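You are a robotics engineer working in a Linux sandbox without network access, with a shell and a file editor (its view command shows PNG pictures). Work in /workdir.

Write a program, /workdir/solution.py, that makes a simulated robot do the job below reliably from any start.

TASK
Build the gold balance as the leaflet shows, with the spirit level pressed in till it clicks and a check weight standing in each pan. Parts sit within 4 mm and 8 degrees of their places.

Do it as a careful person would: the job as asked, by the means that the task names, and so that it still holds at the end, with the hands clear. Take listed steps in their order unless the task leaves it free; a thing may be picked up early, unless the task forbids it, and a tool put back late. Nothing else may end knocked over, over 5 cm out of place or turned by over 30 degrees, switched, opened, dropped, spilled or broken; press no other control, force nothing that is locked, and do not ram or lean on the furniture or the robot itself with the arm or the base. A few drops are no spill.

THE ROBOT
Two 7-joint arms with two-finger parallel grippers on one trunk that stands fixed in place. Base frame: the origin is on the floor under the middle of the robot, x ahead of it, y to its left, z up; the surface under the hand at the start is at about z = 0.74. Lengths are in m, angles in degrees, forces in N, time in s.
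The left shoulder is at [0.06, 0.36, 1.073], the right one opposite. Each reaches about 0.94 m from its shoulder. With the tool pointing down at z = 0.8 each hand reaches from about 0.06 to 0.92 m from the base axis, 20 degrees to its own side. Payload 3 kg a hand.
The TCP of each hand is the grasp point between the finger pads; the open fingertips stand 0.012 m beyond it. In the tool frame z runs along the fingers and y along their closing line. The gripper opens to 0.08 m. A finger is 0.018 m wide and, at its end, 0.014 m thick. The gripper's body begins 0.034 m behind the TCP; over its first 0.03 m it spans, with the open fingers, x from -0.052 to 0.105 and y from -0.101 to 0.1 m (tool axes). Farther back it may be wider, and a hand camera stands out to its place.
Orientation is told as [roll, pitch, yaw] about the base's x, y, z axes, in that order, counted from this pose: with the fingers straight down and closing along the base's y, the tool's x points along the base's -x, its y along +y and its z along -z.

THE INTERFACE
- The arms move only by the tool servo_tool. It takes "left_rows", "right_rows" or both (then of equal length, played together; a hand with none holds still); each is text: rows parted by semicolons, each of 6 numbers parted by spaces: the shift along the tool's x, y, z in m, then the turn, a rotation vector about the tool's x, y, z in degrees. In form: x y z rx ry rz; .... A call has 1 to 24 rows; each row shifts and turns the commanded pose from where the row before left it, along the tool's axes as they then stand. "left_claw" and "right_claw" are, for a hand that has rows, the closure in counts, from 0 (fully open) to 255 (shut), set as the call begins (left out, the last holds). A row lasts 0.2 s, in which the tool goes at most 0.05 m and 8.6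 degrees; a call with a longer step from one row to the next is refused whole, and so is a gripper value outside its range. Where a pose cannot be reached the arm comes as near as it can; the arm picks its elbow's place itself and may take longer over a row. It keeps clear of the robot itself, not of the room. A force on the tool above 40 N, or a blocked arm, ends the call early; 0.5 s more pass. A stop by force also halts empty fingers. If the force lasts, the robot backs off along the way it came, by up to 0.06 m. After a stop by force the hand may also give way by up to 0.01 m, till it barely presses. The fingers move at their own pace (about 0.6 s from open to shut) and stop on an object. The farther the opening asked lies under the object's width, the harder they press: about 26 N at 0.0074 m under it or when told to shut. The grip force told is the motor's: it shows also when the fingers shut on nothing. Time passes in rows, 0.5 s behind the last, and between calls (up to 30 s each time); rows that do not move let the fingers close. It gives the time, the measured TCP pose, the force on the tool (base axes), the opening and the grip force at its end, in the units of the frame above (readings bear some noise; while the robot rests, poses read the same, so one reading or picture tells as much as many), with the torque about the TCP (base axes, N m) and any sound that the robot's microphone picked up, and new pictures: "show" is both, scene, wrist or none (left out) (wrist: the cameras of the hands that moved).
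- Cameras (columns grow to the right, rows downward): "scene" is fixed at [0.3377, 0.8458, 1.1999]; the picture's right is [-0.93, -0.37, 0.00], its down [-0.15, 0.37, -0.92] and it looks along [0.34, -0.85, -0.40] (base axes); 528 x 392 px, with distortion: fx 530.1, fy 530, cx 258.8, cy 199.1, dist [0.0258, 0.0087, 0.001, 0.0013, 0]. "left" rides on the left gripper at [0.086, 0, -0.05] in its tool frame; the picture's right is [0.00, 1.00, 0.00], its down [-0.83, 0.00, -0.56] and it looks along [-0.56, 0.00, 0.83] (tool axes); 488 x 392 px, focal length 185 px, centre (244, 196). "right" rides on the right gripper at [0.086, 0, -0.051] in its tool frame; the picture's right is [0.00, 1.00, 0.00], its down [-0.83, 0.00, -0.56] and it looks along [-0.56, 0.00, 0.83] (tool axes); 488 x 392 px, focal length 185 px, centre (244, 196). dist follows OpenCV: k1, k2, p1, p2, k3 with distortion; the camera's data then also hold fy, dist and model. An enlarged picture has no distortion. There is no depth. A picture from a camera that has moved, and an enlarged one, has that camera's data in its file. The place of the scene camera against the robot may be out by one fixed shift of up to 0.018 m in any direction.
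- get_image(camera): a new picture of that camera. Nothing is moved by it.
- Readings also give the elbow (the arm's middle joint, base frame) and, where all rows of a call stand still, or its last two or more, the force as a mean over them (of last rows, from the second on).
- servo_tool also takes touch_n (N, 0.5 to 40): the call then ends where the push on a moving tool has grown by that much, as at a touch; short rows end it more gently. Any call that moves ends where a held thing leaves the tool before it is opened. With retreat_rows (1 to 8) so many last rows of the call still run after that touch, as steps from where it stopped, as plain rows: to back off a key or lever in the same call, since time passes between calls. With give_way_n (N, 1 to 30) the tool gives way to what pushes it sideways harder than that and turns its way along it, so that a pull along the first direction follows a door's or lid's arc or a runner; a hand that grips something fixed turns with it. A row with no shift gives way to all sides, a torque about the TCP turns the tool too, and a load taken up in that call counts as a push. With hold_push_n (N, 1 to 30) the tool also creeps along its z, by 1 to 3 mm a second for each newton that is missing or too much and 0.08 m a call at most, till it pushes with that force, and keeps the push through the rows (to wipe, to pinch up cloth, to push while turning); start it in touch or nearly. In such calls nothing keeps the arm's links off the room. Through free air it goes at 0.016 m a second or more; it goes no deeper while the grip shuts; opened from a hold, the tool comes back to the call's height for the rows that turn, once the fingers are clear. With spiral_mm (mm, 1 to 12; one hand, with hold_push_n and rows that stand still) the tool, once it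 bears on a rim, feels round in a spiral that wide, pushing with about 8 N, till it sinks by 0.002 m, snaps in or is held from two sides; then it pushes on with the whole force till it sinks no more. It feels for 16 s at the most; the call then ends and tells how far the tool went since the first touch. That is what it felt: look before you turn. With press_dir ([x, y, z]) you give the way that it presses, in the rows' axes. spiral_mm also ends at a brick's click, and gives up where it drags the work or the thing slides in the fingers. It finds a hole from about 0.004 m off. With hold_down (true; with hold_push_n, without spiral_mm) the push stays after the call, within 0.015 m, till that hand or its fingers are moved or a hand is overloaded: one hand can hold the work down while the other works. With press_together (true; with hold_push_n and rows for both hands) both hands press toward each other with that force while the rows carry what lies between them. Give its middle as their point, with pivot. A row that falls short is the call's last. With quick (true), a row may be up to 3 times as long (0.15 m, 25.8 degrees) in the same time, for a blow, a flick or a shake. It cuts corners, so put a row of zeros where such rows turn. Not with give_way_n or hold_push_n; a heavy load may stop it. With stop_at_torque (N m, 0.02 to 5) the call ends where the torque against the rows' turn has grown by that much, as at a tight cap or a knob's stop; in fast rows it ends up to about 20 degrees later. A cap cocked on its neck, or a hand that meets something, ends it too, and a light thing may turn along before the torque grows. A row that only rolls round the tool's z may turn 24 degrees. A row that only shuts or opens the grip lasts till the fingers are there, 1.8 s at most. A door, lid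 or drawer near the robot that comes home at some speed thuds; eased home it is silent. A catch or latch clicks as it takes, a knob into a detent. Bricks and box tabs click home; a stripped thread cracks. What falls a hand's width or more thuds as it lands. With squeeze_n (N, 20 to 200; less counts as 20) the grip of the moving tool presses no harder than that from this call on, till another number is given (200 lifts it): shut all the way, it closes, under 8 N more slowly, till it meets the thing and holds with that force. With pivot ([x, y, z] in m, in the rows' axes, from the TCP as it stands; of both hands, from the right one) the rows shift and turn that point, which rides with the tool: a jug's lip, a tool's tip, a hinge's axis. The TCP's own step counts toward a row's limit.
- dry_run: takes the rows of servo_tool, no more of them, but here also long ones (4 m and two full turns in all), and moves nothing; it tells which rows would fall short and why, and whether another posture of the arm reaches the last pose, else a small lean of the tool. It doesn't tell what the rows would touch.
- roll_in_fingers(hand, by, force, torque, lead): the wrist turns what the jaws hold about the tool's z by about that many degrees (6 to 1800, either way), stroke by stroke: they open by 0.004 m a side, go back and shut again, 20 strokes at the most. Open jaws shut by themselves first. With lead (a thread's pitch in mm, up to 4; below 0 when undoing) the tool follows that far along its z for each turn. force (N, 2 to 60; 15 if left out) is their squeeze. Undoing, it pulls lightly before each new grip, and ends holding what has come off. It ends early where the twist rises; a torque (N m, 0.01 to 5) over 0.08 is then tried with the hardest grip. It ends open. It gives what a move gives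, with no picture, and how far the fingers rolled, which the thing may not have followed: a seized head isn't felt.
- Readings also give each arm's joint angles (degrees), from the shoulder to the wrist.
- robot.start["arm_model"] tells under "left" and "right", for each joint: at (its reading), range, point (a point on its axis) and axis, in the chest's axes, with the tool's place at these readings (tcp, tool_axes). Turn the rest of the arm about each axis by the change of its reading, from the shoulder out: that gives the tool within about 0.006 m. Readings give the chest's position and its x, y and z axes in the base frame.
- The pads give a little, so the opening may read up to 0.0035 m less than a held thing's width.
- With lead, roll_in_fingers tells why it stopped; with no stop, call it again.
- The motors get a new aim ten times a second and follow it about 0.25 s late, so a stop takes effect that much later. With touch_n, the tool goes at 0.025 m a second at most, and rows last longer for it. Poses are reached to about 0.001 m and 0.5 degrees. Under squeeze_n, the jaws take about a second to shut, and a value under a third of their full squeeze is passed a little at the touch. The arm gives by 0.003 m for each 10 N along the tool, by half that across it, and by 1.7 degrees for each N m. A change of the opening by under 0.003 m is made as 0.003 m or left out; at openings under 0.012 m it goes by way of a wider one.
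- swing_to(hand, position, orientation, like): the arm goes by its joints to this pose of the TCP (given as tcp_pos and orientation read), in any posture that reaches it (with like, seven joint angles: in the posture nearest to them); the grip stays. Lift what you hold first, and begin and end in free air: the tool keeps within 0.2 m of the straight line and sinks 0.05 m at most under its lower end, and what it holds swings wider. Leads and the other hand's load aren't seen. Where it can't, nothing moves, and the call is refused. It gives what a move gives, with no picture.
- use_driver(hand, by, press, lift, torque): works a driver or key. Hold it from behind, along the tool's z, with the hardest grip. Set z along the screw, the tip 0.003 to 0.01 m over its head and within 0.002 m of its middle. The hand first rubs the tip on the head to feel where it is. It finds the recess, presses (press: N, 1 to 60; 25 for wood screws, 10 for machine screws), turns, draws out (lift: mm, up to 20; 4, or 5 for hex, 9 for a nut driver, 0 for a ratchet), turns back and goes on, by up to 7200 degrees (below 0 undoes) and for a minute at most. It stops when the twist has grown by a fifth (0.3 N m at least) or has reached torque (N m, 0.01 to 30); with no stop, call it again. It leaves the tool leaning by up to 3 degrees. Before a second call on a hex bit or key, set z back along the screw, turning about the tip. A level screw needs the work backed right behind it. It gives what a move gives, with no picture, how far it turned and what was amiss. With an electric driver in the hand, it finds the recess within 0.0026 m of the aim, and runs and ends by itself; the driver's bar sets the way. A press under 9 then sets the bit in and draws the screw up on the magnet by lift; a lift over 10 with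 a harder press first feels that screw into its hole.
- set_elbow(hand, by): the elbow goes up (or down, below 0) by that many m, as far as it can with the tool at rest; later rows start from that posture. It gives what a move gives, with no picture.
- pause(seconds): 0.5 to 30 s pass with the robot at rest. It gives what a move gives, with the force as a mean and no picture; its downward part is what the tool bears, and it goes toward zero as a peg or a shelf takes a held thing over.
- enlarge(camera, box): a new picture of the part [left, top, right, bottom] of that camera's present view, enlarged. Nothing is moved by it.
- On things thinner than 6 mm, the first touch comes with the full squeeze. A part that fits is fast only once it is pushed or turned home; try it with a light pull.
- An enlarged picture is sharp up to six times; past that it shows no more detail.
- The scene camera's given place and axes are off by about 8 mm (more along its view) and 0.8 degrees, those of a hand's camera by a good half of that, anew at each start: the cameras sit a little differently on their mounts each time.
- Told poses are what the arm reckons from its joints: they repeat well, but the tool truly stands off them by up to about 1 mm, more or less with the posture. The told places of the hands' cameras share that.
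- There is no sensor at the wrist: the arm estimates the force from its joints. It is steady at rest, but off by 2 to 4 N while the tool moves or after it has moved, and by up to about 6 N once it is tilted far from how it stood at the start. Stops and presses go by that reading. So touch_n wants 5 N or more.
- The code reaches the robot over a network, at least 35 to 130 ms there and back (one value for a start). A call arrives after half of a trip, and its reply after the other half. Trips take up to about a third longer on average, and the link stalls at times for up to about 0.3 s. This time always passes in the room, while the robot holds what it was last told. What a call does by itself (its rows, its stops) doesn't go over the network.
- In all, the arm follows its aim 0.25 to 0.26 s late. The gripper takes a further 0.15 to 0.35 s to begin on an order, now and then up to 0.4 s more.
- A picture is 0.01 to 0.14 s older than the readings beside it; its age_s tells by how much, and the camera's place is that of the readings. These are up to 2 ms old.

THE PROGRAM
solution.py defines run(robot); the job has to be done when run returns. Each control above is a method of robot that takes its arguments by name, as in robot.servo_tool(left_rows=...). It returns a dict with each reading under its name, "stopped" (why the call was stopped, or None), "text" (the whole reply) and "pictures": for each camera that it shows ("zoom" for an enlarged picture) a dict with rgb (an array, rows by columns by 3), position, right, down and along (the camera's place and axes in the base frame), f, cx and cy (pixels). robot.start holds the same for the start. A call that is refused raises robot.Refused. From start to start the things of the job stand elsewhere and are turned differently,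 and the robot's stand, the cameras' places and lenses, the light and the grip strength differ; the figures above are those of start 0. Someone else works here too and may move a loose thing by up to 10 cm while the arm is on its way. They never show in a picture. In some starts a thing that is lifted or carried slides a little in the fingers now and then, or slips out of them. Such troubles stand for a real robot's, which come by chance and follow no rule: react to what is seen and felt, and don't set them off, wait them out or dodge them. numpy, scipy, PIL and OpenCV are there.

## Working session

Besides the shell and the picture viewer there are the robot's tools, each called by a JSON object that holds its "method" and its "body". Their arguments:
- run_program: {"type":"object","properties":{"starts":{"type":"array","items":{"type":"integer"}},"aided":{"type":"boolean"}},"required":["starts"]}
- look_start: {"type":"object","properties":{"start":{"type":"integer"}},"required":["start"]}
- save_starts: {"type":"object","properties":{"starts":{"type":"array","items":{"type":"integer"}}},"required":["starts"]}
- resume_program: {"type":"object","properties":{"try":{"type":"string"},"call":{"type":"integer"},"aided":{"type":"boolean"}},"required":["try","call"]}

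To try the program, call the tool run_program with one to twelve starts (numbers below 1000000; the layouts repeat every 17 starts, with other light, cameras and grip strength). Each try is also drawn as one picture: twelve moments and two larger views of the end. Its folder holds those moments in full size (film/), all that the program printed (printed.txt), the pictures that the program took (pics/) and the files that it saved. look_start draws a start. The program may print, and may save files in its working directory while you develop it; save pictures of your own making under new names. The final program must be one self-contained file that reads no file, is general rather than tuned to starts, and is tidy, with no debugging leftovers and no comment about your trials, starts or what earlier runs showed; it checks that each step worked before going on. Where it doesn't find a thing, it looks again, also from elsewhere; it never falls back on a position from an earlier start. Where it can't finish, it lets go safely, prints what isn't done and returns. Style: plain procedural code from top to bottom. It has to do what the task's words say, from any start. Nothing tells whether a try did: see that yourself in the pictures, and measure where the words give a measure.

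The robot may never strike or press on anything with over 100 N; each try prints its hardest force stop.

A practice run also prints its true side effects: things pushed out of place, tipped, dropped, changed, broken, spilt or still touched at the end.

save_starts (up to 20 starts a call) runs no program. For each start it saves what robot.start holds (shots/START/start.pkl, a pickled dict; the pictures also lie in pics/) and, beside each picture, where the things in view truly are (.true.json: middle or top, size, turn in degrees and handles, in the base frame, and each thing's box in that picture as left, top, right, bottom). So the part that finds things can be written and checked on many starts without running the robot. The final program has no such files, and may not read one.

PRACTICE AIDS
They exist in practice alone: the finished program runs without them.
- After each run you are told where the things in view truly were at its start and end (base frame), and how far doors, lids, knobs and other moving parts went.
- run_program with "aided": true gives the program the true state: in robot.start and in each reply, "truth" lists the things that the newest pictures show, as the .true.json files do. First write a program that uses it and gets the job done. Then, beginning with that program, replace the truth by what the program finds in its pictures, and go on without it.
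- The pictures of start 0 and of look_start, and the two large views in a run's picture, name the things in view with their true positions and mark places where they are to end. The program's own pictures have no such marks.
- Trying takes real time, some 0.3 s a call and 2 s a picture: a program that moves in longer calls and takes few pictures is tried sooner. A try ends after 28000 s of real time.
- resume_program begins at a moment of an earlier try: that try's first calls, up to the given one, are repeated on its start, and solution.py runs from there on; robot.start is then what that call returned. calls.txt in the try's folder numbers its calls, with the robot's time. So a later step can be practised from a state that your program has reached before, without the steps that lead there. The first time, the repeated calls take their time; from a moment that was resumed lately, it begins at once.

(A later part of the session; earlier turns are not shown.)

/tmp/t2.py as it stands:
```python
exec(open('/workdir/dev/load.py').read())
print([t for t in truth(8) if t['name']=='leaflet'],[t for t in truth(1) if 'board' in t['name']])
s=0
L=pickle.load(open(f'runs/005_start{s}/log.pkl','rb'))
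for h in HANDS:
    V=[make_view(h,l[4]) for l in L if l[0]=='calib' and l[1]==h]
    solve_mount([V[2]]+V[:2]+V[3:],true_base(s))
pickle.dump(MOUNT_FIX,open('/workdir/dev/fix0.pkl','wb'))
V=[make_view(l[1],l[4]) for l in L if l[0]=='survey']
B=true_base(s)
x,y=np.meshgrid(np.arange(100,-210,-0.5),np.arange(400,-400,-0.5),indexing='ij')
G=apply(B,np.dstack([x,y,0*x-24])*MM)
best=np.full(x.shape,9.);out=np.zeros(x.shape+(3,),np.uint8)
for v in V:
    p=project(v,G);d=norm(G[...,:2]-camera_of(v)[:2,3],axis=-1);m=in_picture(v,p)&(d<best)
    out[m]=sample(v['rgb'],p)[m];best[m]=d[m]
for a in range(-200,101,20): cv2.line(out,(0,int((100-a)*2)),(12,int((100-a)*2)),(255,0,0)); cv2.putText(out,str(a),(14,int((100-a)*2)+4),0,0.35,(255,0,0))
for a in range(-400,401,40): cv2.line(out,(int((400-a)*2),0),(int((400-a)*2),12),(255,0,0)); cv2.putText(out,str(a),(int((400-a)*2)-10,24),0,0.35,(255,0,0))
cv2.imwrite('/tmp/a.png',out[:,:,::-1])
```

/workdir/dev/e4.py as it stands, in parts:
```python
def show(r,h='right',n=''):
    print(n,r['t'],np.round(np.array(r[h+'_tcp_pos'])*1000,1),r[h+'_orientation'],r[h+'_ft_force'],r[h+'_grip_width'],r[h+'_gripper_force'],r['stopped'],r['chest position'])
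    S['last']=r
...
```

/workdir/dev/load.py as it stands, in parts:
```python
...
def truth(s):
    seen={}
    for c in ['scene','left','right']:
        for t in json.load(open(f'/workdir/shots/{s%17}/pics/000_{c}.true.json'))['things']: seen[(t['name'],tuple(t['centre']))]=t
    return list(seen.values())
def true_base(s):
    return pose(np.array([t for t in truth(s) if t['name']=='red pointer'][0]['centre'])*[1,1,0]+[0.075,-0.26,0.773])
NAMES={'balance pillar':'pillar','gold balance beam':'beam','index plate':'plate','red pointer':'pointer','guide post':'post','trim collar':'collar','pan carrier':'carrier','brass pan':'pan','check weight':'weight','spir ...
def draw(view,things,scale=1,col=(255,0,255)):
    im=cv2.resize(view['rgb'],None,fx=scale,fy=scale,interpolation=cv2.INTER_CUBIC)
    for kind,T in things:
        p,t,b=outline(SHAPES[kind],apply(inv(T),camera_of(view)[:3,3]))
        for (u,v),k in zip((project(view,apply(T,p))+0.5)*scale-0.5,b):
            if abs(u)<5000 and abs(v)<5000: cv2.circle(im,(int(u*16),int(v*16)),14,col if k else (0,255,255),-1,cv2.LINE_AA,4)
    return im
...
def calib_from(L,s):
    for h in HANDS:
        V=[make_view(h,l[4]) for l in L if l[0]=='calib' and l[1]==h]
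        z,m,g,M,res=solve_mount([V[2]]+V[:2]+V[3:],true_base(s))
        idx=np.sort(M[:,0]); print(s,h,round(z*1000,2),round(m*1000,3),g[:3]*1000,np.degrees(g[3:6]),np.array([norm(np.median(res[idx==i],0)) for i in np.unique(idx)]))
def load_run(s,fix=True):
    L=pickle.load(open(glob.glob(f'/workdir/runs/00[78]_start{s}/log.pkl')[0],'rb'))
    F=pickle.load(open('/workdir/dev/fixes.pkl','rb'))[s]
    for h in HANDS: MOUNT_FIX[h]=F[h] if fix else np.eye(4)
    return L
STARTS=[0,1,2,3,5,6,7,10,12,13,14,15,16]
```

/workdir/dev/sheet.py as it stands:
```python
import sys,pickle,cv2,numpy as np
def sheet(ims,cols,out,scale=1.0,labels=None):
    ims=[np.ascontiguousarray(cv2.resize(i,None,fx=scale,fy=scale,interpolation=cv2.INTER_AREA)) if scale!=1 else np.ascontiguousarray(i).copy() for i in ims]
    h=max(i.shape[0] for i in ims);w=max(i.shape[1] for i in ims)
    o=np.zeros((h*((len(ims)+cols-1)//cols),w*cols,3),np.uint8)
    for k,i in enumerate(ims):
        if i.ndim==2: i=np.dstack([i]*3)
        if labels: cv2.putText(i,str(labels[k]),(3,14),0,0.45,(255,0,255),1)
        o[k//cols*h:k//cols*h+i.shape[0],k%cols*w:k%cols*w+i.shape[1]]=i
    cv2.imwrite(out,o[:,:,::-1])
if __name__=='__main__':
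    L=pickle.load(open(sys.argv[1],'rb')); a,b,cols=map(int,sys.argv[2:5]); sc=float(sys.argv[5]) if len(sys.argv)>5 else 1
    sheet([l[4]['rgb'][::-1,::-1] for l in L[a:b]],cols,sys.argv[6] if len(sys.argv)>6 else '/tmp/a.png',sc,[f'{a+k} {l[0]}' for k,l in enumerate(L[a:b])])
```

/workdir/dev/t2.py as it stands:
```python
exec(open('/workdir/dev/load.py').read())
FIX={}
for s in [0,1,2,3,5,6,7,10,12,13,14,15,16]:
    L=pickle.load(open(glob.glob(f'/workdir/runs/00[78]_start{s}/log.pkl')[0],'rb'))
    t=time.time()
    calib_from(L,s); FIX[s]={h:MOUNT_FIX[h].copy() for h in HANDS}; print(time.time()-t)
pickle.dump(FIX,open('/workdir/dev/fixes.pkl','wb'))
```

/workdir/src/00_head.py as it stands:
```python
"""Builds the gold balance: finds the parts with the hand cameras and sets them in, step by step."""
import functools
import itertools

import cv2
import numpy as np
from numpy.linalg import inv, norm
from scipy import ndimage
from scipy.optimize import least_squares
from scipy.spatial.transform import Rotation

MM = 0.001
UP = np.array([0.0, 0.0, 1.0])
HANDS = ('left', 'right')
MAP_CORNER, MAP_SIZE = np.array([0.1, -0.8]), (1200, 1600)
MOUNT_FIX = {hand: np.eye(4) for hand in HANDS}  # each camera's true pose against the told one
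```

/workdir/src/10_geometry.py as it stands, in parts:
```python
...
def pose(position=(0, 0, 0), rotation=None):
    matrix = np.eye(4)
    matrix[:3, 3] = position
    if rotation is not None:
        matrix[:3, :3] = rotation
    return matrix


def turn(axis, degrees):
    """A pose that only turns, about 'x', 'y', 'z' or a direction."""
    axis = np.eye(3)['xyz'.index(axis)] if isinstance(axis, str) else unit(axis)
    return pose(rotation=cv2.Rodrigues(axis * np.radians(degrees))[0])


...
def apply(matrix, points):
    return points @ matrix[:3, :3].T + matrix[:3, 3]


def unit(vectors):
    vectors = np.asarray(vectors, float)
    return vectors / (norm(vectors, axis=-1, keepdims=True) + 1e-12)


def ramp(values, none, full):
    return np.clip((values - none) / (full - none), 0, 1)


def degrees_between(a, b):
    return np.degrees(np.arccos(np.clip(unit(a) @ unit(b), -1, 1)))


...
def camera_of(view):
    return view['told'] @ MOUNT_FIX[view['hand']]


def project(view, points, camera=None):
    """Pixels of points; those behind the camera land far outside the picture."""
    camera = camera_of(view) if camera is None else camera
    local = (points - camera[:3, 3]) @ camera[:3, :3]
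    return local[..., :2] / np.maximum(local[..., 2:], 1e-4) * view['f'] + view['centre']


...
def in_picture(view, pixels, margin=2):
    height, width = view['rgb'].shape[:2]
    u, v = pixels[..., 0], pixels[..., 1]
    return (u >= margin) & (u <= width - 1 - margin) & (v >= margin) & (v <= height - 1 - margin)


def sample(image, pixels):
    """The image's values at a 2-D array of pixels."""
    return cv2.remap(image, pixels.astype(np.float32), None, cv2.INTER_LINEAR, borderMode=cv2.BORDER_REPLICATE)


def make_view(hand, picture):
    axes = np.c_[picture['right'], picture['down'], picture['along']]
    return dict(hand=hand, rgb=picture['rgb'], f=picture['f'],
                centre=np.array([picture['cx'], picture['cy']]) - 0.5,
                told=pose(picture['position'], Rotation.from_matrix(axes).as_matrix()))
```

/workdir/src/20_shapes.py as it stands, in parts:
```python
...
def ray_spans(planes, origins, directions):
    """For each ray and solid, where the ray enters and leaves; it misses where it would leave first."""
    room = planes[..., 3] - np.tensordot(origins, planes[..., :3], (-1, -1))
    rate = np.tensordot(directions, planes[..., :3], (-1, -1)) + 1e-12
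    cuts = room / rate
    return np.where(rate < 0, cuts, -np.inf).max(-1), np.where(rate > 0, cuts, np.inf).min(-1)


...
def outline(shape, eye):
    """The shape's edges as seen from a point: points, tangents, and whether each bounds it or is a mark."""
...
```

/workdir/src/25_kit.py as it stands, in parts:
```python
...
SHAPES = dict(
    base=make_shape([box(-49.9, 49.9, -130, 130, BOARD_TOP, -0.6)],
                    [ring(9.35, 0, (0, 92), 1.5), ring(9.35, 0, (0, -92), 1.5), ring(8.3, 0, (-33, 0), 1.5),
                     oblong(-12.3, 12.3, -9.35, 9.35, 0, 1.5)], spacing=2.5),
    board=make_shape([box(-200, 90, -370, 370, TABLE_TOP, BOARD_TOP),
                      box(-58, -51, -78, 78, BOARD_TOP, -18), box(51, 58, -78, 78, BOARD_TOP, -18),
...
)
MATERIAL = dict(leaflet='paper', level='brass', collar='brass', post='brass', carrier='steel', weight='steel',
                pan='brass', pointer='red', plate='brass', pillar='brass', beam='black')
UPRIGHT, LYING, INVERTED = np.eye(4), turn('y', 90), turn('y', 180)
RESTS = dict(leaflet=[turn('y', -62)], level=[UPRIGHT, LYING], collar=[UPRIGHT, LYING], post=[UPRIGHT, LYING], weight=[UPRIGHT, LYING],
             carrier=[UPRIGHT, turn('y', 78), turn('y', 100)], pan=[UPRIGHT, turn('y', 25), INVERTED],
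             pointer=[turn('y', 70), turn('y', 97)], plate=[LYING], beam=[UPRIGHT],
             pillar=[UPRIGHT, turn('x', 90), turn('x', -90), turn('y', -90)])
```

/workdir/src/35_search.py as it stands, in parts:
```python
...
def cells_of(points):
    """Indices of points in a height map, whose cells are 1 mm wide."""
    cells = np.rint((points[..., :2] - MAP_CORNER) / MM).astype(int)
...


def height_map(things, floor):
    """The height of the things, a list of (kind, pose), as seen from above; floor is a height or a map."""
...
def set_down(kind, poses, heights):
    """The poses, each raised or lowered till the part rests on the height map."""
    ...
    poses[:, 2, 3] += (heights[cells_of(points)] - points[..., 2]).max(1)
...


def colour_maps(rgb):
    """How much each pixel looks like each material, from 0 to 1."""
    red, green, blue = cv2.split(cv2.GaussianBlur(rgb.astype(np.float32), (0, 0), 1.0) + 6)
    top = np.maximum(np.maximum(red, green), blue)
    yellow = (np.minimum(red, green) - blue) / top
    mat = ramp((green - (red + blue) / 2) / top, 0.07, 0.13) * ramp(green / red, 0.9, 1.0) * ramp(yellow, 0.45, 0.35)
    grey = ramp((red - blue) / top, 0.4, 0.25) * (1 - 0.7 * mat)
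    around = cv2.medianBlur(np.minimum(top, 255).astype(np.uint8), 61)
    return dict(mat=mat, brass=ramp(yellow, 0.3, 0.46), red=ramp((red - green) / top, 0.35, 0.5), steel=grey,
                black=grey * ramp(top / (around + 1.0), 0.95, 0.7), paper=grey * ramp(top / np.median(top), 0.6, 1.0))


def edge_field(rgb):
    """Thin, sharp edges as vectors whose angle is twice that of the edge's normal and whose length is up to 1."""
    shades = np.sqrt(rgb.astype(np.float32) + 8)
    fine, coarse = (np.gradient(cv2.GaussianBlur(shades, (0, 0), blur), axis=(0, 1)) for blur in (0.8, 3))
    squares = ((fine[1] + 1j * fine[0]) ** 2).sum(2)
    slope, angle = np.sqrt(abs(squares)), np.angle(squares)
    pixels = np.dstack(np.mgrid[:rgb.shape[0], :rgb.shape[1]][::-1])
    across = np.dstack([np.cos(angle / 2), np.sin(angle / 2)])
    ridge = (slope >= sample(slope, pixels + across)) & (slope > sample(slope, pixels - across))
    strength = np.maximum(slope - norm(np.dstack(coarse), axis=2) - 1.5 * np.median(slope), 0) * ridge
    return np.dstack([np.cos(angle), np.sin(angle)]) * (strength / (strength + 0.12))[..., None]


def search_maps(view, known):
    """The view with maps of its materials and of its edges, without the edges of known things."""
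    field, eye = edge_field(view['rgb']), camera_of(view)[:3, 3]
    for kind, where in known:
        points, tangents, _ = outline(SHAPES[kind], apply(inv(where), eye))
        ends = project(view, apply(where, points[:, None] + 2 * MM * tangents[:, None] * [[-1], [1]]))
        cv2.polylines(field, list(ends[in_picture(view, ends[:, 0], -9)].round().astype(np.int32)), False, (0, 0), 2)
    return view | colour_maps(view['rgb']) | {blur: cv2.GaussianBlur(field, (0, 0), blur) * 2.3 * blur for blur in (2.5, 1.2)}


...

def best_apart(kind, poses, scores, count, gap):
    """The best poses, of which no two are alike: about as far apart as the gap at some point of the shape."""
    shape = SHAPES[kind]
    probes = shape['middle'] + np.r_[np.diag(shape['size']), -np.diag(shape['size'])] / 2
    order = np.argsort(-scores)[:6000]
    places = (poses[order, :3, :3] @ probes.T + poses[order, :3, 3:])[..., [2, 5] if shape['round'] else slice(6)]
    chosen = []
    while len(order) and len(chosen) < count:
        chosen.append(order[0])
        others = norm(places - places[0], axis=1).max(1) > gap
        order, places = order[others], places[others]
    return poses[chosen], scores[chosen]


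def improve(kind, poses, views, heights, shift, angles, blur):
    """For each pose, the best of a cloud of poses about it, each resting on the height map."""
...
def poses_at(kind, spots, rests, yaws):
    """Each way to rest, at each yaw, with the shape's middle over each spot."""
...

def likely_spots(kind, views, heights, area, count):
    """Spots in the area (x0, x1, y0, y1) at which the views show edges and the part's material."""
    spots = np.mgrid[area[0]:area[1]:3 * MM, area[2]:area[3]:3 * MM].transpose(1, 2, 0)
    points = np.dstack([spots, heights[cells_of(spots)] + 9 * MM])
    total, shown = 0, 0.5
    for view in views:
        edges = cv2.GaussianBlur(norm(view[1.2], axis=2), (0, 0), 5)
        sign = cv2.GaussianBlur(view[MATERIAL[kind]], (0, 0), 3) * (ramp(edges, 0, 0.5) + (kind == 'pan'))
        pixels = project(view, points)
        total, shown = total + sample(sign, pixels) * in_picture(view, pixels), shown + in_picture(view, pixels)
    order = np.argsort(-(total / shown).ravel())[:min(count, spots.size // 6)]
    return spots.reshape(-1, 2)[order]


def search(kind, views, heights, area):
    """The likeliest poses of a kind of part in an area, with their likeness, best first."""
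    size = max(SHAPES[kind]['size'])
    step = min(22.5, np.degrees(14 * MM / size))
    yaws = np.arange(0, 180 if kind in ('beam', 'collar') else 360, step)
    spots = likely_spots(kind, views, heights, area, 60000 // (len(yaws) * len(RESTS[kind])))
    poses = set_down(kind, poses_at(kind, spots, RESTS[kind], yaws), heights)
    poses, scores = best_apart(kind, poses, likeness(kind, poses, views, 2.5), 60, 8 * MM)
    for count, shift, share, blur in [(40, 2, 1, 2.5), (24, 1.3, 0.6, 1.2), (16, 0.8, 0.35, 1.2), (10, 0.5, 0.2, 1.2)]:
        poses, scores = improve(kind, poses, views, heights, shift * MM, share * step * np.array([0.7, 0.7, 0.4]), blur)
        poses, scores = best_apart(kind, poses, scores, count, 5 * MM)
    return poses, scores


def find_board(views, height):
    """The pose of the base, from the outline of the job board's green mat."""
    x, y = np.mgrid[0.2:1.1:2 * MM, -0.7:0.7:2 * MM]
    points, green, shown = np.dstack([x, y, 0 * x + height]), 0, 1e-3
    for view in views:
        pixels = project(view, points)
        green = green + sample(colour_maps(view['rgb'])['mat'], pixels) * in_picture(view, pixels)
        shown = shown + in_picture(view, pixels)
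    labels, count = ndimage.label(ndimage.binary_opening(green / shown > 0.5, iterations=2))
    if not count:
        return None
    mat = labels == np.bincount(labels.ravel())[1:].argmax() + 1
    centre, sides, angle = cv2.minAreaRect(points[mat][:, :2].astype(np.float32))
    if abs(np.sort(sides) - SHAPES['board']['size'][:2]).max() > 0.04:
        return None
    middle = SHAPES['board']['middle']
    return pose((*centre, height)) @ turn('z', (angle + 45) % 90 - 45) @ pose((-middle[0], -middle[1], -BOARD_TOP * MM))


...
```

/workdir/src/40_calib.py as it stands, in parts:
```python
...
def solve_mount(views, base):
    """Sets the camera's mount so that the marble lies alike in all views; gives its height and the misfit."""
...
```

```bash
cd /workdir; python - <<'E'
p='/workdir/src/35_search.py'; s=open(p).read()
a=s.index("def colour_maps"); b=s.index("def edge_field")
s=s[:a]+'''def colour_maps(rgb):
    """How much each pixel looks like each material, from 0 to 1."""
    red, green, blue = cv2.split(cv2.GaussianBlur(rgb.astype(np.float32), (0, 0), 1.0) + 6)
    top = np.maximum(np.maximum(red, green), blue)
    yellow = (np.minimum(red, green) - blue) / top
    mat = ramp((green - (red + blue) / 2) / top, 0.07, 0.13) * ramp(green / red, 0.9, 1.0) * ramp(yellow, 0.45, 0.35)
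    grey = ramp((red - blue) / top, 0.4, 0.25) * (1 - 0.7 * mat)
    around = cv2.medianBlur(np.minimum(top, 255).astype(np.uint8), 61) + np.float32(1)
    return dict(mat=mat, grey=grey, brass=ramp(yellow, 0.3, 0.46), red=ramp((red - green) / top, 0.35, 0.5),
                lime=ramp(yellow, 0.25, 0.4) * ramp(green / red, 0.97, 1.07), black=grey * ramp(top / around, 0.95, 0.7))


'''+s[b:]
a=s.index("def search_maps"); b=s.index("def best_apart")
s=s[:a]+'''def search_maps(view, base):
    """The view with maps of its materials and of its edges, without the edges of the board and the base."""
    field, eye = edge_field(view['rgb']), apply(inv(base), camera_of(view)[:3, 3])
    for kind in ('base', 'board'):
        points, tangents, _ = outline(SHAPES[kind], eye)
        ends = project(view, apply(base, points[:, None] + 2 * MM * tangents[:, None] * [[-1], [1]]))
        cv2.polylines(field, list(ends[in_picture(view, ends[:, 0], -9)].round().astype(np.int32)), False, (0, 0), 2)
    maps = colour_maps(view['rgb']) | {blur: cv2.GaussianBlur(field, (0, 0), blur) * 2.3 * blur for blur in BLURS}
    maps['steel'] = maps['grey'] * ramp(cv2.GaussianBlur(norm(field, axis=2), (0, 0), 2), 0.02, 0.09)
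    return view | maps


def explain_away(views, kind, where):
    """Wipes a thing that was found off the views' maps."""
    for view in views:
        mask = np.zeros(view['rgb'].shape[:2], np.uint8)
        for corners in SHAPES[kind]['corners']:
            pixels = np.clip(project(view, apply(where, corners)), -9999, 9999)
            cv2.fillConvexPoly(mask, cv2.convexHull(pixels.round().astype(np.int32)), 1)
        mask = cv2.dilate(mask, np.ones((5, 5))) > 0
        for name in ('brass', 'steel', 'black', 'red') + (() if kind == 'leaflet' else BLURS):
            view[name][mask] *= 0.5 if kind == 'leaflet' else 0


def evenly(points, count):
    return points[np.linspace(0, len(points) - 1, count).astype(int)]


@functools.lru_cache(None)
def stencil(kind, polar, azimuth):
    """As seen from a direction: points of a shape's outline, the next points along it, and points in and beside it."""
    shape = SHAPES[kind]
    eye = shape['middle'] + (turn('z', azimuth) @ turn('y', polar + 1))[:3, 2] * 0.33
    points, tangents, bounding = outline(shape, eye)
    picks = evenly(np.repeat(np.arange(len(points)), np.where(bounding, 4, 1)), 36)
    points, tangents = points[picks], tangents[picks]
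    across = unit(np.cross(tangents, points - eye)) * 3.5 * MM
    beside = np.r_[points + across, points - across]
    enters, leaves = ray_spans(shape['planes'], beside, unit(eye - beside))
    outside = evenly(beside[(enters > leaves).all(1)], 14)
    return np.r_[points, points + MM * tangents, shape['inside'], outside].astype(np.float32)


def likeness(kind, poses, views, blur):
    """For each pose, how well the views show the shape's outline and material there (0 to about 0.6)."""
    shape, total, shown = SHAPES[kind], np.zeros(len(poses)), np.zeros(len(poses))
    middles = poses[:, :3, :3] @ shape['middle'] + poses[:, :3, 3]
    for view in views:
        camera = camera_of(view)
        near = np.flatnonzero(in_picture(view, project(view, middles), -max(shape['size']) * view['f']))
        for some in np.array_split(near, len(near) // 4000 + 1) if len(near) else []:
            axes = poses[some, :3, :3]
            sight = unit(np.einsum('nji,nj->ni', axes, camera[:3, 3] - middles[some]))
            azimuth = np.arctan2(sight[:, 1], sight[:, 0])
            if shape['round']:
                axes, azimuth = axes @ Rotation.from_rotvec(np.outer(azimuth, UP)).as_matrix(), 0 * azimuth
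            steps = np.rint(np.degrees([np.arccos(sight[:, 2]), azimuth % (2 * np.pi)]) / [[10], [20]]).astype(int)
            keys, index = np.unique(steps[0] * 100 + steps[1], return_inverse=True)
            points = np.array([stencil(kind, key // 100 * 10, key % 100 * 20) for key in keys])[index]
            local = points @ (axes.transpose(0, 2, 1) @ camera[:3, :3]).astype(np.float32)
            local += ((poses[some, :3, 3] - camera[:3, 3]) @ camera[:3, :3])[:, None]
            pixels = local[..., :2] / local[..., 2:] * np.float32(view['f']) + view['centre'].astype(np.float32)
            on, along, inside, outside = np.split(pixels, [36, 72, 84], 1)
            (u, v), field, seen = np.moveaxis(along - on, 2, 0), sample(view[blur], on), in_picture(view, on)
            edges = (field[..., 0] * (v * v - u * u) - field[..., 1] * 2 * u * v) / (u * u + v * v + 1e-6)
            material = view[MATERIAL[kind]]
            colour = (0.2 + 0.8 * sample(material, inside).mean(1)) * (1 - 0.6 * sample(material, outside).mean(1))
            total[some] += (np.clip(edges, -0.1, 0.8) * seen).mean(1) * colour
            shown[some] += seen.mean(1)
    return total / (shown + 0.6)


'''+s[b:]
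a=s.index("def likely_spots"); b=s.index("def find_board")
s=s[:a]+'''def likely_spots(kind, views, heights, area, count):
    """The spots in an area (x0, x1, y0, y1) at which the views show most of the part's material."""
    spots = np.mgrid[area[0]:area[1]:3.5 * MM, area[2]:area[3]:3.5 * MM].transpose(1, 2, 0)
    points = np.dstack([spots, heights[cells_of(spots)] + 10 * MM])
    total, shown = 0, 0.5
    for view in views:
        pixels = project(view, points)
        total = total + sample(cv2.GaussianBlur(view[MATERIAL[kind]], (0, 0), 4), pixels) * in_picture(view, pixels)
        shown = shown + in_picture(view, pixels)
    sign = np.where(heights[cells_of(spots)] < heights.min() + 50 * MM, total / shown, 0)
    sign = sign / (0.1 + ndimage.maximum_filter(sign, 7)) * (sign > 0.12)
    return spots.reshape(-1, 2)[np.argsort(-sign.ravel())[:min(count, (sign > 0).sum())]]


def search(kind, views, heights, area):
    """The likeliest poses of a kind of part in an area, with their likeness, best first."""
    step = min(22.5, np.degrees(14 * MM / max(SHAPES[kind]['size'])))
    yaws = np.arange(0, 180 if kind in ('beam', 'collar') else 360, step)
    spots = likely_spots(kind, views, heights, area, 80000 // (len(yaws) * len(RESTS[kind])))
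    if not len(spots):
        return [], []
    poses = set_down(kind, poses_at(kind, spots, RESTS[kind], yaws), heights)
    poses, scores = best_apart(kind, poses, likeness(kind, poses, views, BLURS[0]), 60, 8 * MM)
    for count, shift, blur in [(40, 2, BLURS[0]), (24, 1.3, BLURS[1]), (16, 0.8, BLURS[1]), (10, 0.5, BLURS[1])]:
        poses, scores = improve(kind, poses, views, heights, shift * MM, shift * step * np.array([0.35, 0.35, 0.2]), blur)
        poses, scores = best_apart(kind, poses, scores, count, 5 * MM)
    return poses, scores


'''+s[b:]
open(p,'w').write(s)
p='/workdir/src/00_head.py'; s=open(p).read()
s=s.replace("MOUNT_FIX =","BLURS = (2.5, 1.2)  # pixels, for a coarse and a fine search\nMOUNT_FIX =")
open(p,'w').write(s)
p='/workdir/src/25_kit.py'; s=open(p).read()
s=s.replace("leaflet='paper'","leaflet='grey'")
open(p,'w').write(s)
E
cat > dev/t5.py <<'E'
exec(open('/workdir/dev/load.py').read())
LF=pickle.load(open('/workdir/dev/leaflets.pkl','rb'))
for s in (map(int,sys.argv[1:]) if len(sys.argv)>1 else STARTS):
    L=load_run(s); B=true_base(s); known=[('base',B),('board',B),('leaflet',LF[s])]
    t=time.time()
    V=[search_maps(make_view(l[1],l[4]),B) for l in L if l[0]=='survey']
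    H=height_map(known,0.74); T=[t for t in truth(s) if t['name'] in NAMES]
    explain_away(V,'leaflet',LF[s]); explain_away(V,'plate',B@pose((-.075,.19,-.022)))
    print('start',s,round(time.time()-t,1))
    for k,cnt in [('pan',2),('beam',1),('pillar',1),('post',2),('level',0),('collar',0),('weight',0),('carrier',0)]:
        t=time.time()
        P,S=search(k,V,H,(0.38,0.95,-0.53,0.53))
        out=[];seen=[]
        for p,sc in list(zip(P,S)):
            c=apply(p,SHAPES[k]['middle']); n=min(T,key=lambda t:norm(c-t['centre'])); d=norm(c-n['centre'])*1000
            if any(norm(c-q)<0.017 for q in seen): continue
            seen.append(c)
            if len(seen)<=cnt: explain_away(V,k,p)
            out.append(f"{sc:.2f} {NAMES[n['name']] if d<30 else '-'} {d:.0f}/t{degrees_between(p[:3,2],UP):.0f}({n['tilt']})" if d<30 else f"{sc:.2f} -({c[0]:.2f},{c[1]:.2f})")
        print(' ',k,round(time.time()-t,1),' | '.join(out[:5 if not cnt else cnt+1]))
E
OMP_NUM_THREADS=1 python dev/t5.py 0 1 > /tmp/o1 & OMP_NUM_THREADS=1 python dev/t5.py 3 6; wait; cat /tmp/o1
```

```text
start 3 2.9
  pan 2.2 0.36 pan 2/t28(23) | 0.34 pan 1/t10(0)
  beam 6.5 0.15 beam 3/t1(0) | 0.09 -(0.85,-0.02)
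  pillar 5.6 0.18 pillar 4/t1(0)
  post 2.0 0.25 post 3/t1(0) | 0.20 post 3/t89(90) | 0.11 -(0.64,0.03)
  level 0.9 0.25 collar 4/t11(0) | 0.25 level 1/t10(0)
  collar 0.9 0.33 collar 3/t11(0) | 0.24 level 2/t133(0) | 0.20 collar 2/t17(0)
  weight 2.3 0.20 weight 3/t2(0) | 0.14 weight 10/t8(0) | 0.11 -(0.66,-0.11) | 0.11 -(0.66,0.02) | 0.11 carrier 11/t7(0)
  carrier 3.2 0.16 carrier 3/t3(0) | 0.14 carrier 2/t1(0) | 0.13 -(0.63,0.02) | 0.11 weight 11/t4(0)
start 6 2.1
  pan 2.5 0.38 pan 2/t2(0) | 0.31 pan 2/t7(0)
  beam 6.1 0.20 beam 1/t1(0) | 0.12 beam 17/t2(0)
  pillar 4.6 0.20 pillar 2/t2(0)
  post 1.1 0.31 post 1/t1(0) | 0.20 post 0/t3(0) | 0.09 -(0.74,0.37)
  level 0.6 0.28 level 1/t90(90) | 0.25 collar 5/t21(0) | 0.24 collar 3/t5(0)
  collar 0.5 0.36 collar 1/t9(0) | 0.33 collar 2/t158(0) | 0.25 level 1/t113(90)
  weight 2.0 0.18 weight 1/t3(0) | 0.13 weight 1/t92(90) | 0.10 -(0.65,0.08)
  carrier 3.3 0.11 carrier 2/t77(80) | 0.10 -(0.84,-0.03) | 0.09 -(0.84,-0.01) | 0.09 -(0.66,0.07) | 0.09 -(0.85,-0.15)
start 0 2.7
  pan 1.9 0.40 pan 1/t0(0) | 0.37 pan 1/t0(0)
  beam 6.7 0.25 beam 1/t1(0) | 0.12 -(0.58,0.24)
  pillar 5.1 0.28 pillar 1/t2(0)
  post 1.2 0.33 post 1/t0(0) | 0.22 post 2/t87(90)
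  level 0.9 0.29 level 1/t3(0) | 0.23 collar 4/t16(0) | 0.20 collar 5/t23(0)
  collar 0.5 0.40 collar 1/t4(0) | 0.33 collar 1/t7(0) | 0.23 level 1/t10(0)
  weight 2.4 0.22 weight 1/t2(0) | 0.20 weight 1/t2(0) | 0.11 carrier 19/t14(69) | 0.11 carrier 11/t67(99) | 0.10 -(0.70,0.07)
  carrier 3.3 0.17 carrier 1/t100(99) | 0.16 carrier 2/t63(69) | 0.11 -(0.88,-0.04) | 0.11 -(0.91,0.15) | 0.11 -(0.89,-0.01)
start 1 3.1
  pan 2.1 0.39 pan 2/t29(28) | 0.29 pan 3/t1(0)
  beam 5.6 0.17 beam 2/t4(7) | 0.09 beam 29/t7(7)
  pillar 3.6 0.31 pillar 1/t1(0)
  post 1.5 0.37 post 0/t1(0) | 0.29 post 1/t90(90)
  level 0.6 0.26 level 2/t104(90) | 0.26 collar 4/t16(0) | 0.24 collar 6/t148(0)
  collar 0.7 0.43 collar 0/t0(0) | 0.39 collar 0/t2(0) | 0.22 level 1/t80(90)
  weight 2.2 0.16 weight 1/t3(0) | 0.16 weight 4/t28(0) | 0.12 carrier 6/t64(63) | 0.11 -(0.93,0.17) | 0.11 carrier 11/t128(80)
  carrier 2.5 0.16 carrier 4/t93(80) | 0.12 -(0.92,0.18) | 0.11 -(0.49,0.30)
```

```bash
cd /workdir; cat > dev/t8.py <<'E'
exec(open('/workdir/dev/load.py').read())
for s in STARTS:
    L=load_run(s); B=true_base(s)
    for h in HANDS:
        out=[]
        for l in L[:40]:
            if l[1]!=h: continue
            v=make_view(h,l[4])
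            if in_picture(v,project(v,apply(B,SHAPES['base']['edges'][:,0]))).mean()<(0.5 if l[0]=='survey' else 0.15): continue
            P,q=fit('base',B,[v],slack=(5,5,0.01,0.01,0.01,0.01),reaches=(4,2,1.2))
            d=(P-B)[:2,3]*1000; out.append(f"{l[0][0]}{d[0]:.1f},{d[1]:.1f}")
        print(s,h[0],' '.join(out))
E
OMP_NUM_THREADS=1 python dev/t8.py
```

```text
0 l s-0.4,0.5 s-0.1,-0.2 c0.1,0.6 c-0.1,0.6 c-0.1,0.5 c-0.0,0.4 c-0.0,0.2 c-0.1,0.4 c0.1,0.2 c-0.0,0.3
0 r s0.2,-0.2 c-0.4,0.5 c-0.4,0.5 c-0.3,0.4 c0.0,-0.1 c-0.7,0.7 c-0.5,0.5 c0.0,-0.3 c-0.9,-0.1
1 l s-0.1,-0.1 s-0.1,-0.5 c-0.6,-0.5 c-0.3,-0.1 c-0.4,-0.3 c-0.5,-0.3 c-0.5,-0.5 c-0.2,-0.3 c-0.2,-0.4 c-0.2,-0.1
1 r s-0.5,-1.3 s-0.6,0.9 c-0.9,0.5 c-1.2,1.3 c-0.9,0.2 c-0.6,-0.7 c1.2,1.9 c-1.2,1.3 c-1.0,-0.6 c-1.3,-0.4
2 l s0.3,0.9 s1.1,-1.1 s-0.2,-1.0 c0.1,-0.4 c0.1,-0.7 c0.3,-0.3 c-0.2,-0.1 c2.2,-0.8 c0.1,-0.1 c0.5,-1.5 c0.5,-0.7
2 r s0.9,1.0 c0.2,1.2 c0.3,0.8 c0.4,1.1 c0.4,0.8 c0.5,1.4 c0.5,0.9 c0.6,1.5 c0.0,1.1
3 l s2.0,-0.0 c1.1,0.0 c1.4,-0.3 c1.2,0.2 c0.2,0.7 c1.5,0.6 c1.1,0.3 c1.6,-2.2 c1.2,-0.0
3 r s3.4,-0.3 s1.5,0.0 c1.3,0.5 c0.6,1.0 c1.2,0.6 c1.7,0.4 c2.1,2.6 c0.9,0.7 c2.2,0.1 c1.4,0.4
5 l s-0.3,-1.5 s0.1,-1.4 c-0.3,-1.2 c-0.2,-0.8 c-0.2,-1.0 c0.1,-1.3 c-0.3,-1.6 c-0.3,-1.3 c0.2,-1.6 c-0.1,-0.7
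5 r s-0.0,-0.7 c-0.2,-1.2 c-0.5,-2.2 c-0.1,-1.1 c-0.2,-0.9 c-0.2,-1.7 c-0.0,-1.2 c-0.6,0.4 c-0.1,-1.1
6 l s-0.4,-0.6 c-0.2,-0.2 c-0.4,-0.0 c-0.4,-0.4 c-0.2,-0.1 c-0.6,-0.7 c-0.2,-0.3 c-1.0,-0.4 c-0.5,-0.1
6 r s-2.0,0.0 c-0.7,0.1 c0.5,0.8 c-0.3,0.4 c-0.7,-0.1 c0.6,0.9 c-0.2,0.2 c-1.7,-1.0 c-1.0,-0.1
7 l s0.2,0.7 c-0.2,0.6 c0.1,1.5 c0.0,0.7 c-0.4,0.0 c-0.7,0.2 c-0.6,0.2 c-0.3,1.2 c0.1,1.1
7 r s-0.3,0.4 c0.7,0.0 c0.5,-0.6 c0.7,0.2 c0.6,0.3 c2.4,-0.1 c0.5,-0.1 c0.2,0.6 c0.5,0.1
10 l s0.0,0.9 c-0.4,0.6 c-0.2,0.7 c-0.3,0.7 c-0.4,0.5 c1.8,0.7 c-0.4,0.5 c0.0,0.8 c-0.1,0.5
10 r s-1.4,1.8 s-0.4,1.3 c-0.2,1.1 c0.1,0.8 c0.3,1.3 c-0.3,1.0 c1.6,1.4 c0.4,0.6 c-1.0,1.0 c-0.5,1.1
12 l s-2.6,-1.8 c-0.2,0.4 c-1.3,0.6 c1.0,0.2 c1.7,0.3 c1.7,-0.5 c0.1,0.8 c-2.6,3.0 c-1.5,1.1
12 r s1.3,1.0 s1.2,1.1 s1.1,0.7 c1.1,0.9 c1.2,1.0 c1.2,0.9 c1.4,0.6 c1.5,1.2 c0.8,1.0 c1.5,0.8 c1.1,0.4
13 l s-0.6,0.4 s0.1,0.5 c-0.8,0.1 c-0.2,0.5 c-0.4,0.8 c-0.6,0.5 c0.0,-0.3 c-0.5,0.6 c-0.6,0.5 c-0.8,0.6
13 r s0.1,-0.4 s0.4,1.5 s0.0,0.5 c-0.1,0.8 c0.4,1.3 c-0.1,0.7 c0.2,0.3 c-0.8,1.1 c-0.2,1.2 c0.2,-0.2 c-0.4,0.3
14 l s-0.1,-1.1 c0.2,-0.5 c0.3,-0.0 c0.4,-0.2 c0.2,-1.0 c0.4,-0.9 c0.0,-1.0 c0.4,-0.4 c0.2,-0.0
14 r s0.2,-1.1 s0.6,-1.2 c0.4,-1.0 c0.3,-1.9 c0.1,-0.9 c0.4,-0.9 c0.5,-1.4 c0.8,-1.7 c-0.1,-1.0 c0.4,-1.3
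15 l s0.1,0.0 c0.0,0.2 c0.4,0.1 c0.1,0.3 c-0.2,0.4 c1.7,0.4 c-0.1,0.3 c0.7,-1.3 c0.3,-0.0
15 r s-0.5,0.5 c0.1,0.4 c0.2,-0.0 c-0.1,0.6 c0.1,0.6 c0.5,0.5 c0.1,0.4 c-0.9,0.7 c-0.1,0.2
16 l s0.3,1.1 s-0.0,0.9 s0.7,1.0 c0.0,0.8 c0.2,0.9 c0.2,1.0 c-0.1,0.7 c0.4,0.7 c0.3,1.5 c0.3,0.9 c0.3,0.7
16 r s0.1,1.9 c-0.6,1.9 c-0.3,2.0 c-0.3,1.4 c0.3,0.4 c-1.2,2.7 c-1.1,2.3 c-0.0,1.0 c-0.9,1.0
```

```bash
cd /workdir; cat > dev/t9.py <<'E'
exec(open('/workdir/dev/load.py').read())
s=int(sys.argv[1]); h=sys.argv[2]
L=load_run(s); B=true_base(s)
V=[make_view(h,l[4]) for l in L if l[0]=='calib' and l[1]==h]
z,m,g,M,res=solve_mount([V[2]]+V[:2]+V[3:],B)
print(np.bincount(M[:,0].astype(int)),g)
print([ (round(l[4].get('age_s',0),2)) for l in L if l[0]=='calib' and l[1]==h])
for l in L:
    if l[0]=='calib' and l[1]==h: print(l[5][h+'_joint angles'],l[5][h+'_ft_force'])
sheet([draw(v,[('base',B)])[::-1,::-1] for v in V],4,'/tmp/a.png')
E
OMP_NUM_THREADS=1 python dev/t9.py 12 left
```

```text
[ 0 85 68 74 76 87 80 78] [ 0.   -0.    0.01 -0.01 -0.02  0.04  0.77]
[0.09, 0.09, 0.07, 0.08, 0.09, 0.1, 0.1, 0.09]
[22.6, 41.6, 7.6, 71.9, -5.5, 66.7, 30.3] [-2.4, 2.0, 0.1]
[14.1, 48.7, 19.5, 74.8, -17.2, 59.1, -43.6] [-0.9, 1.2, -1.2]
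[23.7, 47.1, 5.7, 75.2, -4.8, 57.8, 30.1] [-2.4, 1.5, 0.6]
[33.8, 47.6, -8.4, 74.3, 7.3, 58.8, 104.3] [-1.1, 2.5, 0.4]
[41.4, 30.9, -12.2, 111.4, -30.8, 16.4, 60.3] [-1.6, 1.8, -1.1]
[38.1, 75.5, -4.9, 22.2, -15.1, 94.5, 36.4] [-2.5, 1.5, -0.3]
[1.3, 37.7, 25.0, 100.3, -0.2, 31.5, -49.6] [-2.3, 1.6, 0.5]
[8.8, 46.7, 15.9, 77.8, 10.0, 56.9, -5.6] [-1.4, 2.8, 0.3]
```

View /tmp/a.png

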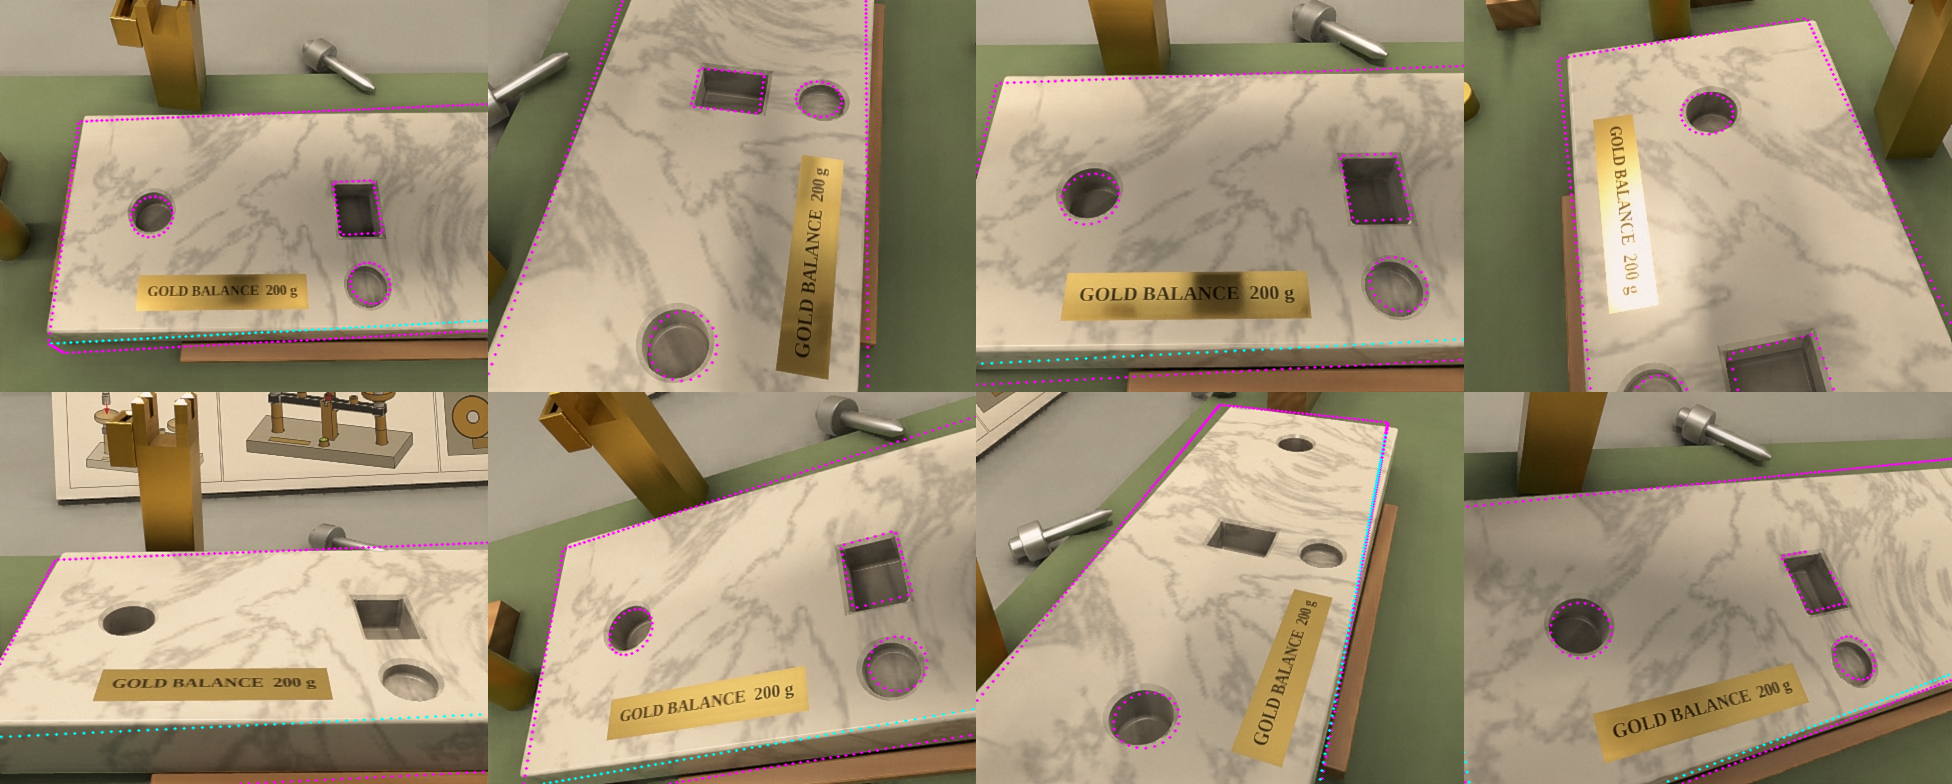

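```bash
cd /workdir; python - <<'E'
p='/workdir/dev/load.py'; s=open(p).read()
s=s.replace("""        z,m,g,M,res=solve_mount([V[2]]+V[:2]+V[3:],true_base(s))""","""        MOUNT_FIX[h]=np.eye(4)
        W=[make_view(h,l[4]) for l in L if l[0]=='survey' and l[1]==h]
        W=[v for v in W if in_picture(v,project(v,apply(true_base(s),np.array([[0,0.05 if h=='left' else -0.05,0]]))))[0]]
        z,m,g,M,res=solve_mount([V[2]]+V[:2]+V[3:]+W,true_base(s))""")
open(p,'w').write(s)
E
OMP_NUM_THREADS=1 python dev/t2.py | grep -v '^[0-9.]*$'
```

```text
0 left 773.04 0.104 [-3.86 -1.35 -1.54] [ 0.08  0.48 -0.02] [0.27 0.12 0.22 0.2  0.21 0.12 0.18 0.13 0.03 0.01]
0 right 772.47 0.11 [-3.24  0.84  2.82] [ 0.2 -0.5  0.1] [0.09 0.26 0.08 0.2  0.29 0.1  0.49 0.14 0.17 0.2 ]
1 left 772.87 0.067 [-1.04  1.76  2.89] [-0.21 -0.65  0.2 ] [0.16 0.09 0.09 0.29 0.23 0.04 0.03 0.09 0.03 0.3  0.01]
1 right 772.23 0.125 [ 2.81 -4.7   0.36] [-0.68 -0.15 -0.02] [0.05 0.19 0.15 0.89 0.26 0.27 0.4  0.17 0.14 0.05]
2 left 773.6 0.093 [-5.19  0.32 -0.87] [-0.32  0.3   0.29] [0.07 0.01 0.2  0.27 0.3  0.15 0.34 0.22 0.13 0.08 0.1 ]
2 right 773.16 0.09 [-2.63  2.59 -2.  ] [ 0.19 -0.06 -0.2 ] [0.08 0.13 0.13 0.16 0.37 0.13 0.23 0.24 0.04 0.04]
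3 left 773.48 0.098 [ 2.34 -2.06  4.49] [0.09 0.26 0.16] [0.11 0.02 0.19 0.73 0.26 0.35 0.14 0.04]
3 right 772.68 0.095 [-1.75  0.56  1.49] [ 0.28  0.32 -0.18] [0.02 0.17 0.11 1.45 0.42 0.28 0.14 0.07 0.07]
5 left 772.85 0.097 [-1.98 -3.79  4.92] [ 0.2  -0.14  0.51] [0.21 0.08 0.22 0.1  0.17 0.43 0.2  0.18 0.04]
5 right 772.91 0.118 [-1.05  7.48  4.58] [-0.75  0.61  0.14] [0.08 0.41 0.16 0.36 0.24 0.16 0.28 0.11]
6 left 772.64 0.086 [-3.33  1.86  0.17] [-0.01 -0.29 -0.3 ] [0.11 0.08 0.19 0.38 0.42 0.02 0.04 0.08 0.07]
6 right 772.64 0.121 [ 3.71 -1.2  -4.17] [-0.14 -0.4   0.64] [0.19 0.18 0.05 0.6  0.38 0.55 0.06 0.06 0.16]
7 left 772.67 0.097 [ -2.5   -2.17 -10.28] [ 0.08  0.32 -0.14] [0.24 0.15 0.1  0.2  0.5  0.13 0.18 0.1  0.04]
7 right 773.46 0.1 [ 3.1   0.79 -4.65] [-0.22  0.12  0.07] [0.08 0.23 0.31 0.54 0.09 0.12 0.29 0.07 0.12]
10 left 772.75 0.087 [ 4.98 -3.82 -1.07] [0.11 0.36 0.24] [0.16 0.04 0.07 0.14 0.16 0.07 0.37 0.07]
10 right 773.12 0.116 [ 0.72 -1.28  1.6 ] [ 0.04 -0.47  0.48] [0.17 0.36 0.12 0.31 0.62 0.16 0.2  0.01 0.12]
12 left 773.66 0.165 [ 0.63 -1.73  9.67] [-0.42 -0.2   0.35] [0.13 0.33 0.13 0.71 0.52 0.56 0.8  0.1  0.1  0.13]
12 right 772.9 0.098 [ 2.78 -1.48  0.11] [ 0.19  0.09 -0.09] [0.03 0.14 0.13 0.39 0.36 0.19 0.38 0.13 0.11 0.1  0.16]
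13 left 773.28 0.097 [-5.1  -1.88  6.55] [-0.43 -0.17  0.23] [0.15 0.14 0.18 0.18 0.09 0.4  0.03 0.3  0.12 0.35]
13 right 772.4 0.079 [ 0.06 -1.58  2.86] [-0.43  0.52 -0.11] [0.17 0.38 0.06 0.15 0.09 0.12 0.11 0.02 0.15 0.15 0.09]
14 left 773.02 0.111 [-3.12  0.43 -0.5 ] [-0.02  0.16  0.33] [0.15 0.2  0.34 0.06 0.45 0.06 0.28 0.1  0.21]
14 right 772.97 0.091 [ 7.57 -0.02  9.52] [ 0.02  0.05 -0.15] [0.12 0.16 0.22 0.04 0.58 0.31 0.31 0.06 0.01 0.08 0.17]
15 left 773.04 0.119 [-4.81  2.96  1.24] [ 0.34 -0.1   0.37] [0.2  0.15 0.27 0.32 0.28 0.1  0.19 0.15 0.05]
15 right 772.98 0.093 [ 0.03 -3.14 -0.25] [-0.23  0.34  0.01] [0.09 0.29 0.31 0.11 0.19 0.07 0.2  0.04 0.02]
16 left 773.21 0.129 [-6.13  0.26  1.  ] [ 0.58  0.21 -0.6 ] [0.03 0.09 0.34 0.09 0.46 0.39 0.3  0.22 0.23 0.31 0.19]
16 right 772.52 0.133 [-0.75  1.74  3.15] [-0.1   0.37  0.08] [0.31 0.25 0.34 0.15 0.52 0.36 0.14 0.32 0.15 0.12]
```

```bash
cd /workdir; cat >> src/35_search.py <<'E'
def find_parts(kinds, views, heights, area):
    """Finds a part for each of the kinds, look-alikes together; gives (kind, pose, likeness) for those that show."""
    found = []
    for group in LOOK_ALIKES:
        wanted = [kind for kind in kinds if kind in group]
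        sites = []
        for kind in dict.fromkeys(wanted):
            for where, score in zip(*search(kind, views, heights, area)):
                middle = apply(where, SHAPES[kind]['middle'])
                apart = max(17 * MM, 0.45 * max(SHAPES[kind]['size'][:2]))
                site = next((site for site in sites if norm((site['middle'] - middle)[:2]) < apart), None)
                if site is None:
                    sites.append(site := dict(middle=middle))
                site.setdefault(kind, (kind, where, score))
        table = [[site.get(kind, (kind, None, 0)) for site in sites] for kind in wanted]
        scores = np.array([[entry[2] for entry in row] for row in table]).reshape(len(wanted), len(sites))
        for row, col in zip(*linear_sum_assignment(scores, maximize=True)):
            if scores[row, col] > 0.06:
                found.append(table[row][col])
                explain_away(views, *table[row][col][:2])
    return found


E
sed -i 's/from scipy.optimize import least_squares/from scipy.optimize import least_squares, linear_sum_assignment/' src/00_head.py
python - <<'E'
p='/workdir/src/25_kit.py'; s=open(p).read()
s=s.replace("UPRIGHT, LYING,","LOOK_ALIKES = [('pan',), ('beam',), ('pillar', 'post'), ('plate',), ('pointer',), ('level', 'collar'), ('weight', 'carrier')]\nUPRIGHT, LYING,",1)
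open(p,'w').write(s)
E
cat > dev/t5.py <<'E'
exec(open('/workdir/dev/load.py').read())
LF=pickle.load(open('/workdir/dev/leaflets.pkl','rb'))
for s in (map(int,sys.argv[1:]) if len(sys.argv)>1 else STARTS):
    L=load_run(s); B=true_base(s); known=[('base',B),('board',B),('leaflet',LF[s])]
    t=time.time()
    V=[search_maps(make_view(l[1],l[4]),B) for l in L if l[0]=='survey']
    H=height_map(known,0.74); T=[t for t in truth(s) if t['name'] in NAMES]
    explain_away(V,'leaflet',LF[s]); explain_away(V,'plate',B@pose((-.075,.19,-.022)))
    F=find_parts('pan pan beam pillar post post level collar collar weight weight carrier carrier'.split(),V,H,(0.38,0.95,-0.53,0.53))
    out=[]
    for k,p,sc in F:
        c=apply(p,SHAPES[k]['middle']); n=min([t for t in T if NAMES[t['name']]==k],key=lambda t:norm(c-t['centre'])); d=norm(c-n['centre'])*1000
        tl=degrees_between(p[:3,2],UP); bad=d>5 or abs(tl-n['tilt'])>20
        out.append(f"{k[:3]}{sc*100:.0f}"+(f"[BAD d{d:.0f} t{tl:.0f}/{n['tilt']} ({c[0]:.2f},{c[1]:.2f})]" if bad else ''))
    print(s,round(time.time()-t),len(F),' '.join(out),flush=True)
    pickle.dump(F,open(f'/tmp/found{s}.pkl','wb'))
E
OMP_NUM_THREADS=1 python dev/t5.py 0 1 2 3 5 6 7 > /tmp/o1 & OMP_NUM_THREADS=1 python dev/t5.py 10 12 13 14 15 16; wait; cat /tmp/o1
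```

```text
10 20 13 pan42 pan42 bea21 pil32 pos47 pos44 lev26 col41 col37 wei23 wei25 car17 car19
12 23 13 pan47 pan44 bea17 pil24 pos31 pos46 lev38 col47 col46 wei24 wei20 car18 car13[BAD d130 t101/100 (0.92,-0.12)]
13 23 13 pan36 pan44 bea23 pil31 pos38 pos38 lev39 col27[BAD d2 t24/0 (0.67,0.28)] col31 wei25 wei25 car19 car19
14 24 13 pan37 pan34 bea28 pil20 pos42 pos33 lev37 col39 col34 wei29 wei25 car19 car17
15 24 13 pan46 pan38 bea18 pil33 pos35 pos34 lev30 col42 col47 wei19 wei20 car12 car19
16 26 13 pan41 pan40 bea15 pil24[BAD d10 t1/0 (0.80,0.25)] pos36 pos40 lev41 col45 col34 wei21 wei13 car19 car25
0 20 13 pan40 pan38 bea25 pil27 pos34 pos21 lev28 col34 col39 wei22 wei23 car17 car17
1 23 13 pan42 pan35 bea19 pil27 pos37 pos30 lev26 col43 col40 wei16 wei19 car19 car15[BAD d6 t100/80 (0.82,-0.28)]
2 23 13 pan40 pan41 bea18 pil35 pos36 pos49 lev21 col42 col34 wei18 wei21 car25 car23
3 24 13 pan42 pan48 bea23 pil29 pos37 pos28 lev44 col36 col38 wei18 wei19 car33 car29
5 23 13 pan39 pan36 bea18 pil26 pos39 pos30 lev37 col43 col40 wei27 wei20 car12 car23
6 26 13 pan42 pan40 bea24 pil22 pos37 pos23 lev39 col43 col43 wei22 wei19 car18 car13
7 24 13 pan35 pan37 bea21 pil25[BAD d10 t1/0 (0.70,0.20)] pos48 pos46 lev37 col20 col36 wei24 wei22 car20 car16
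```

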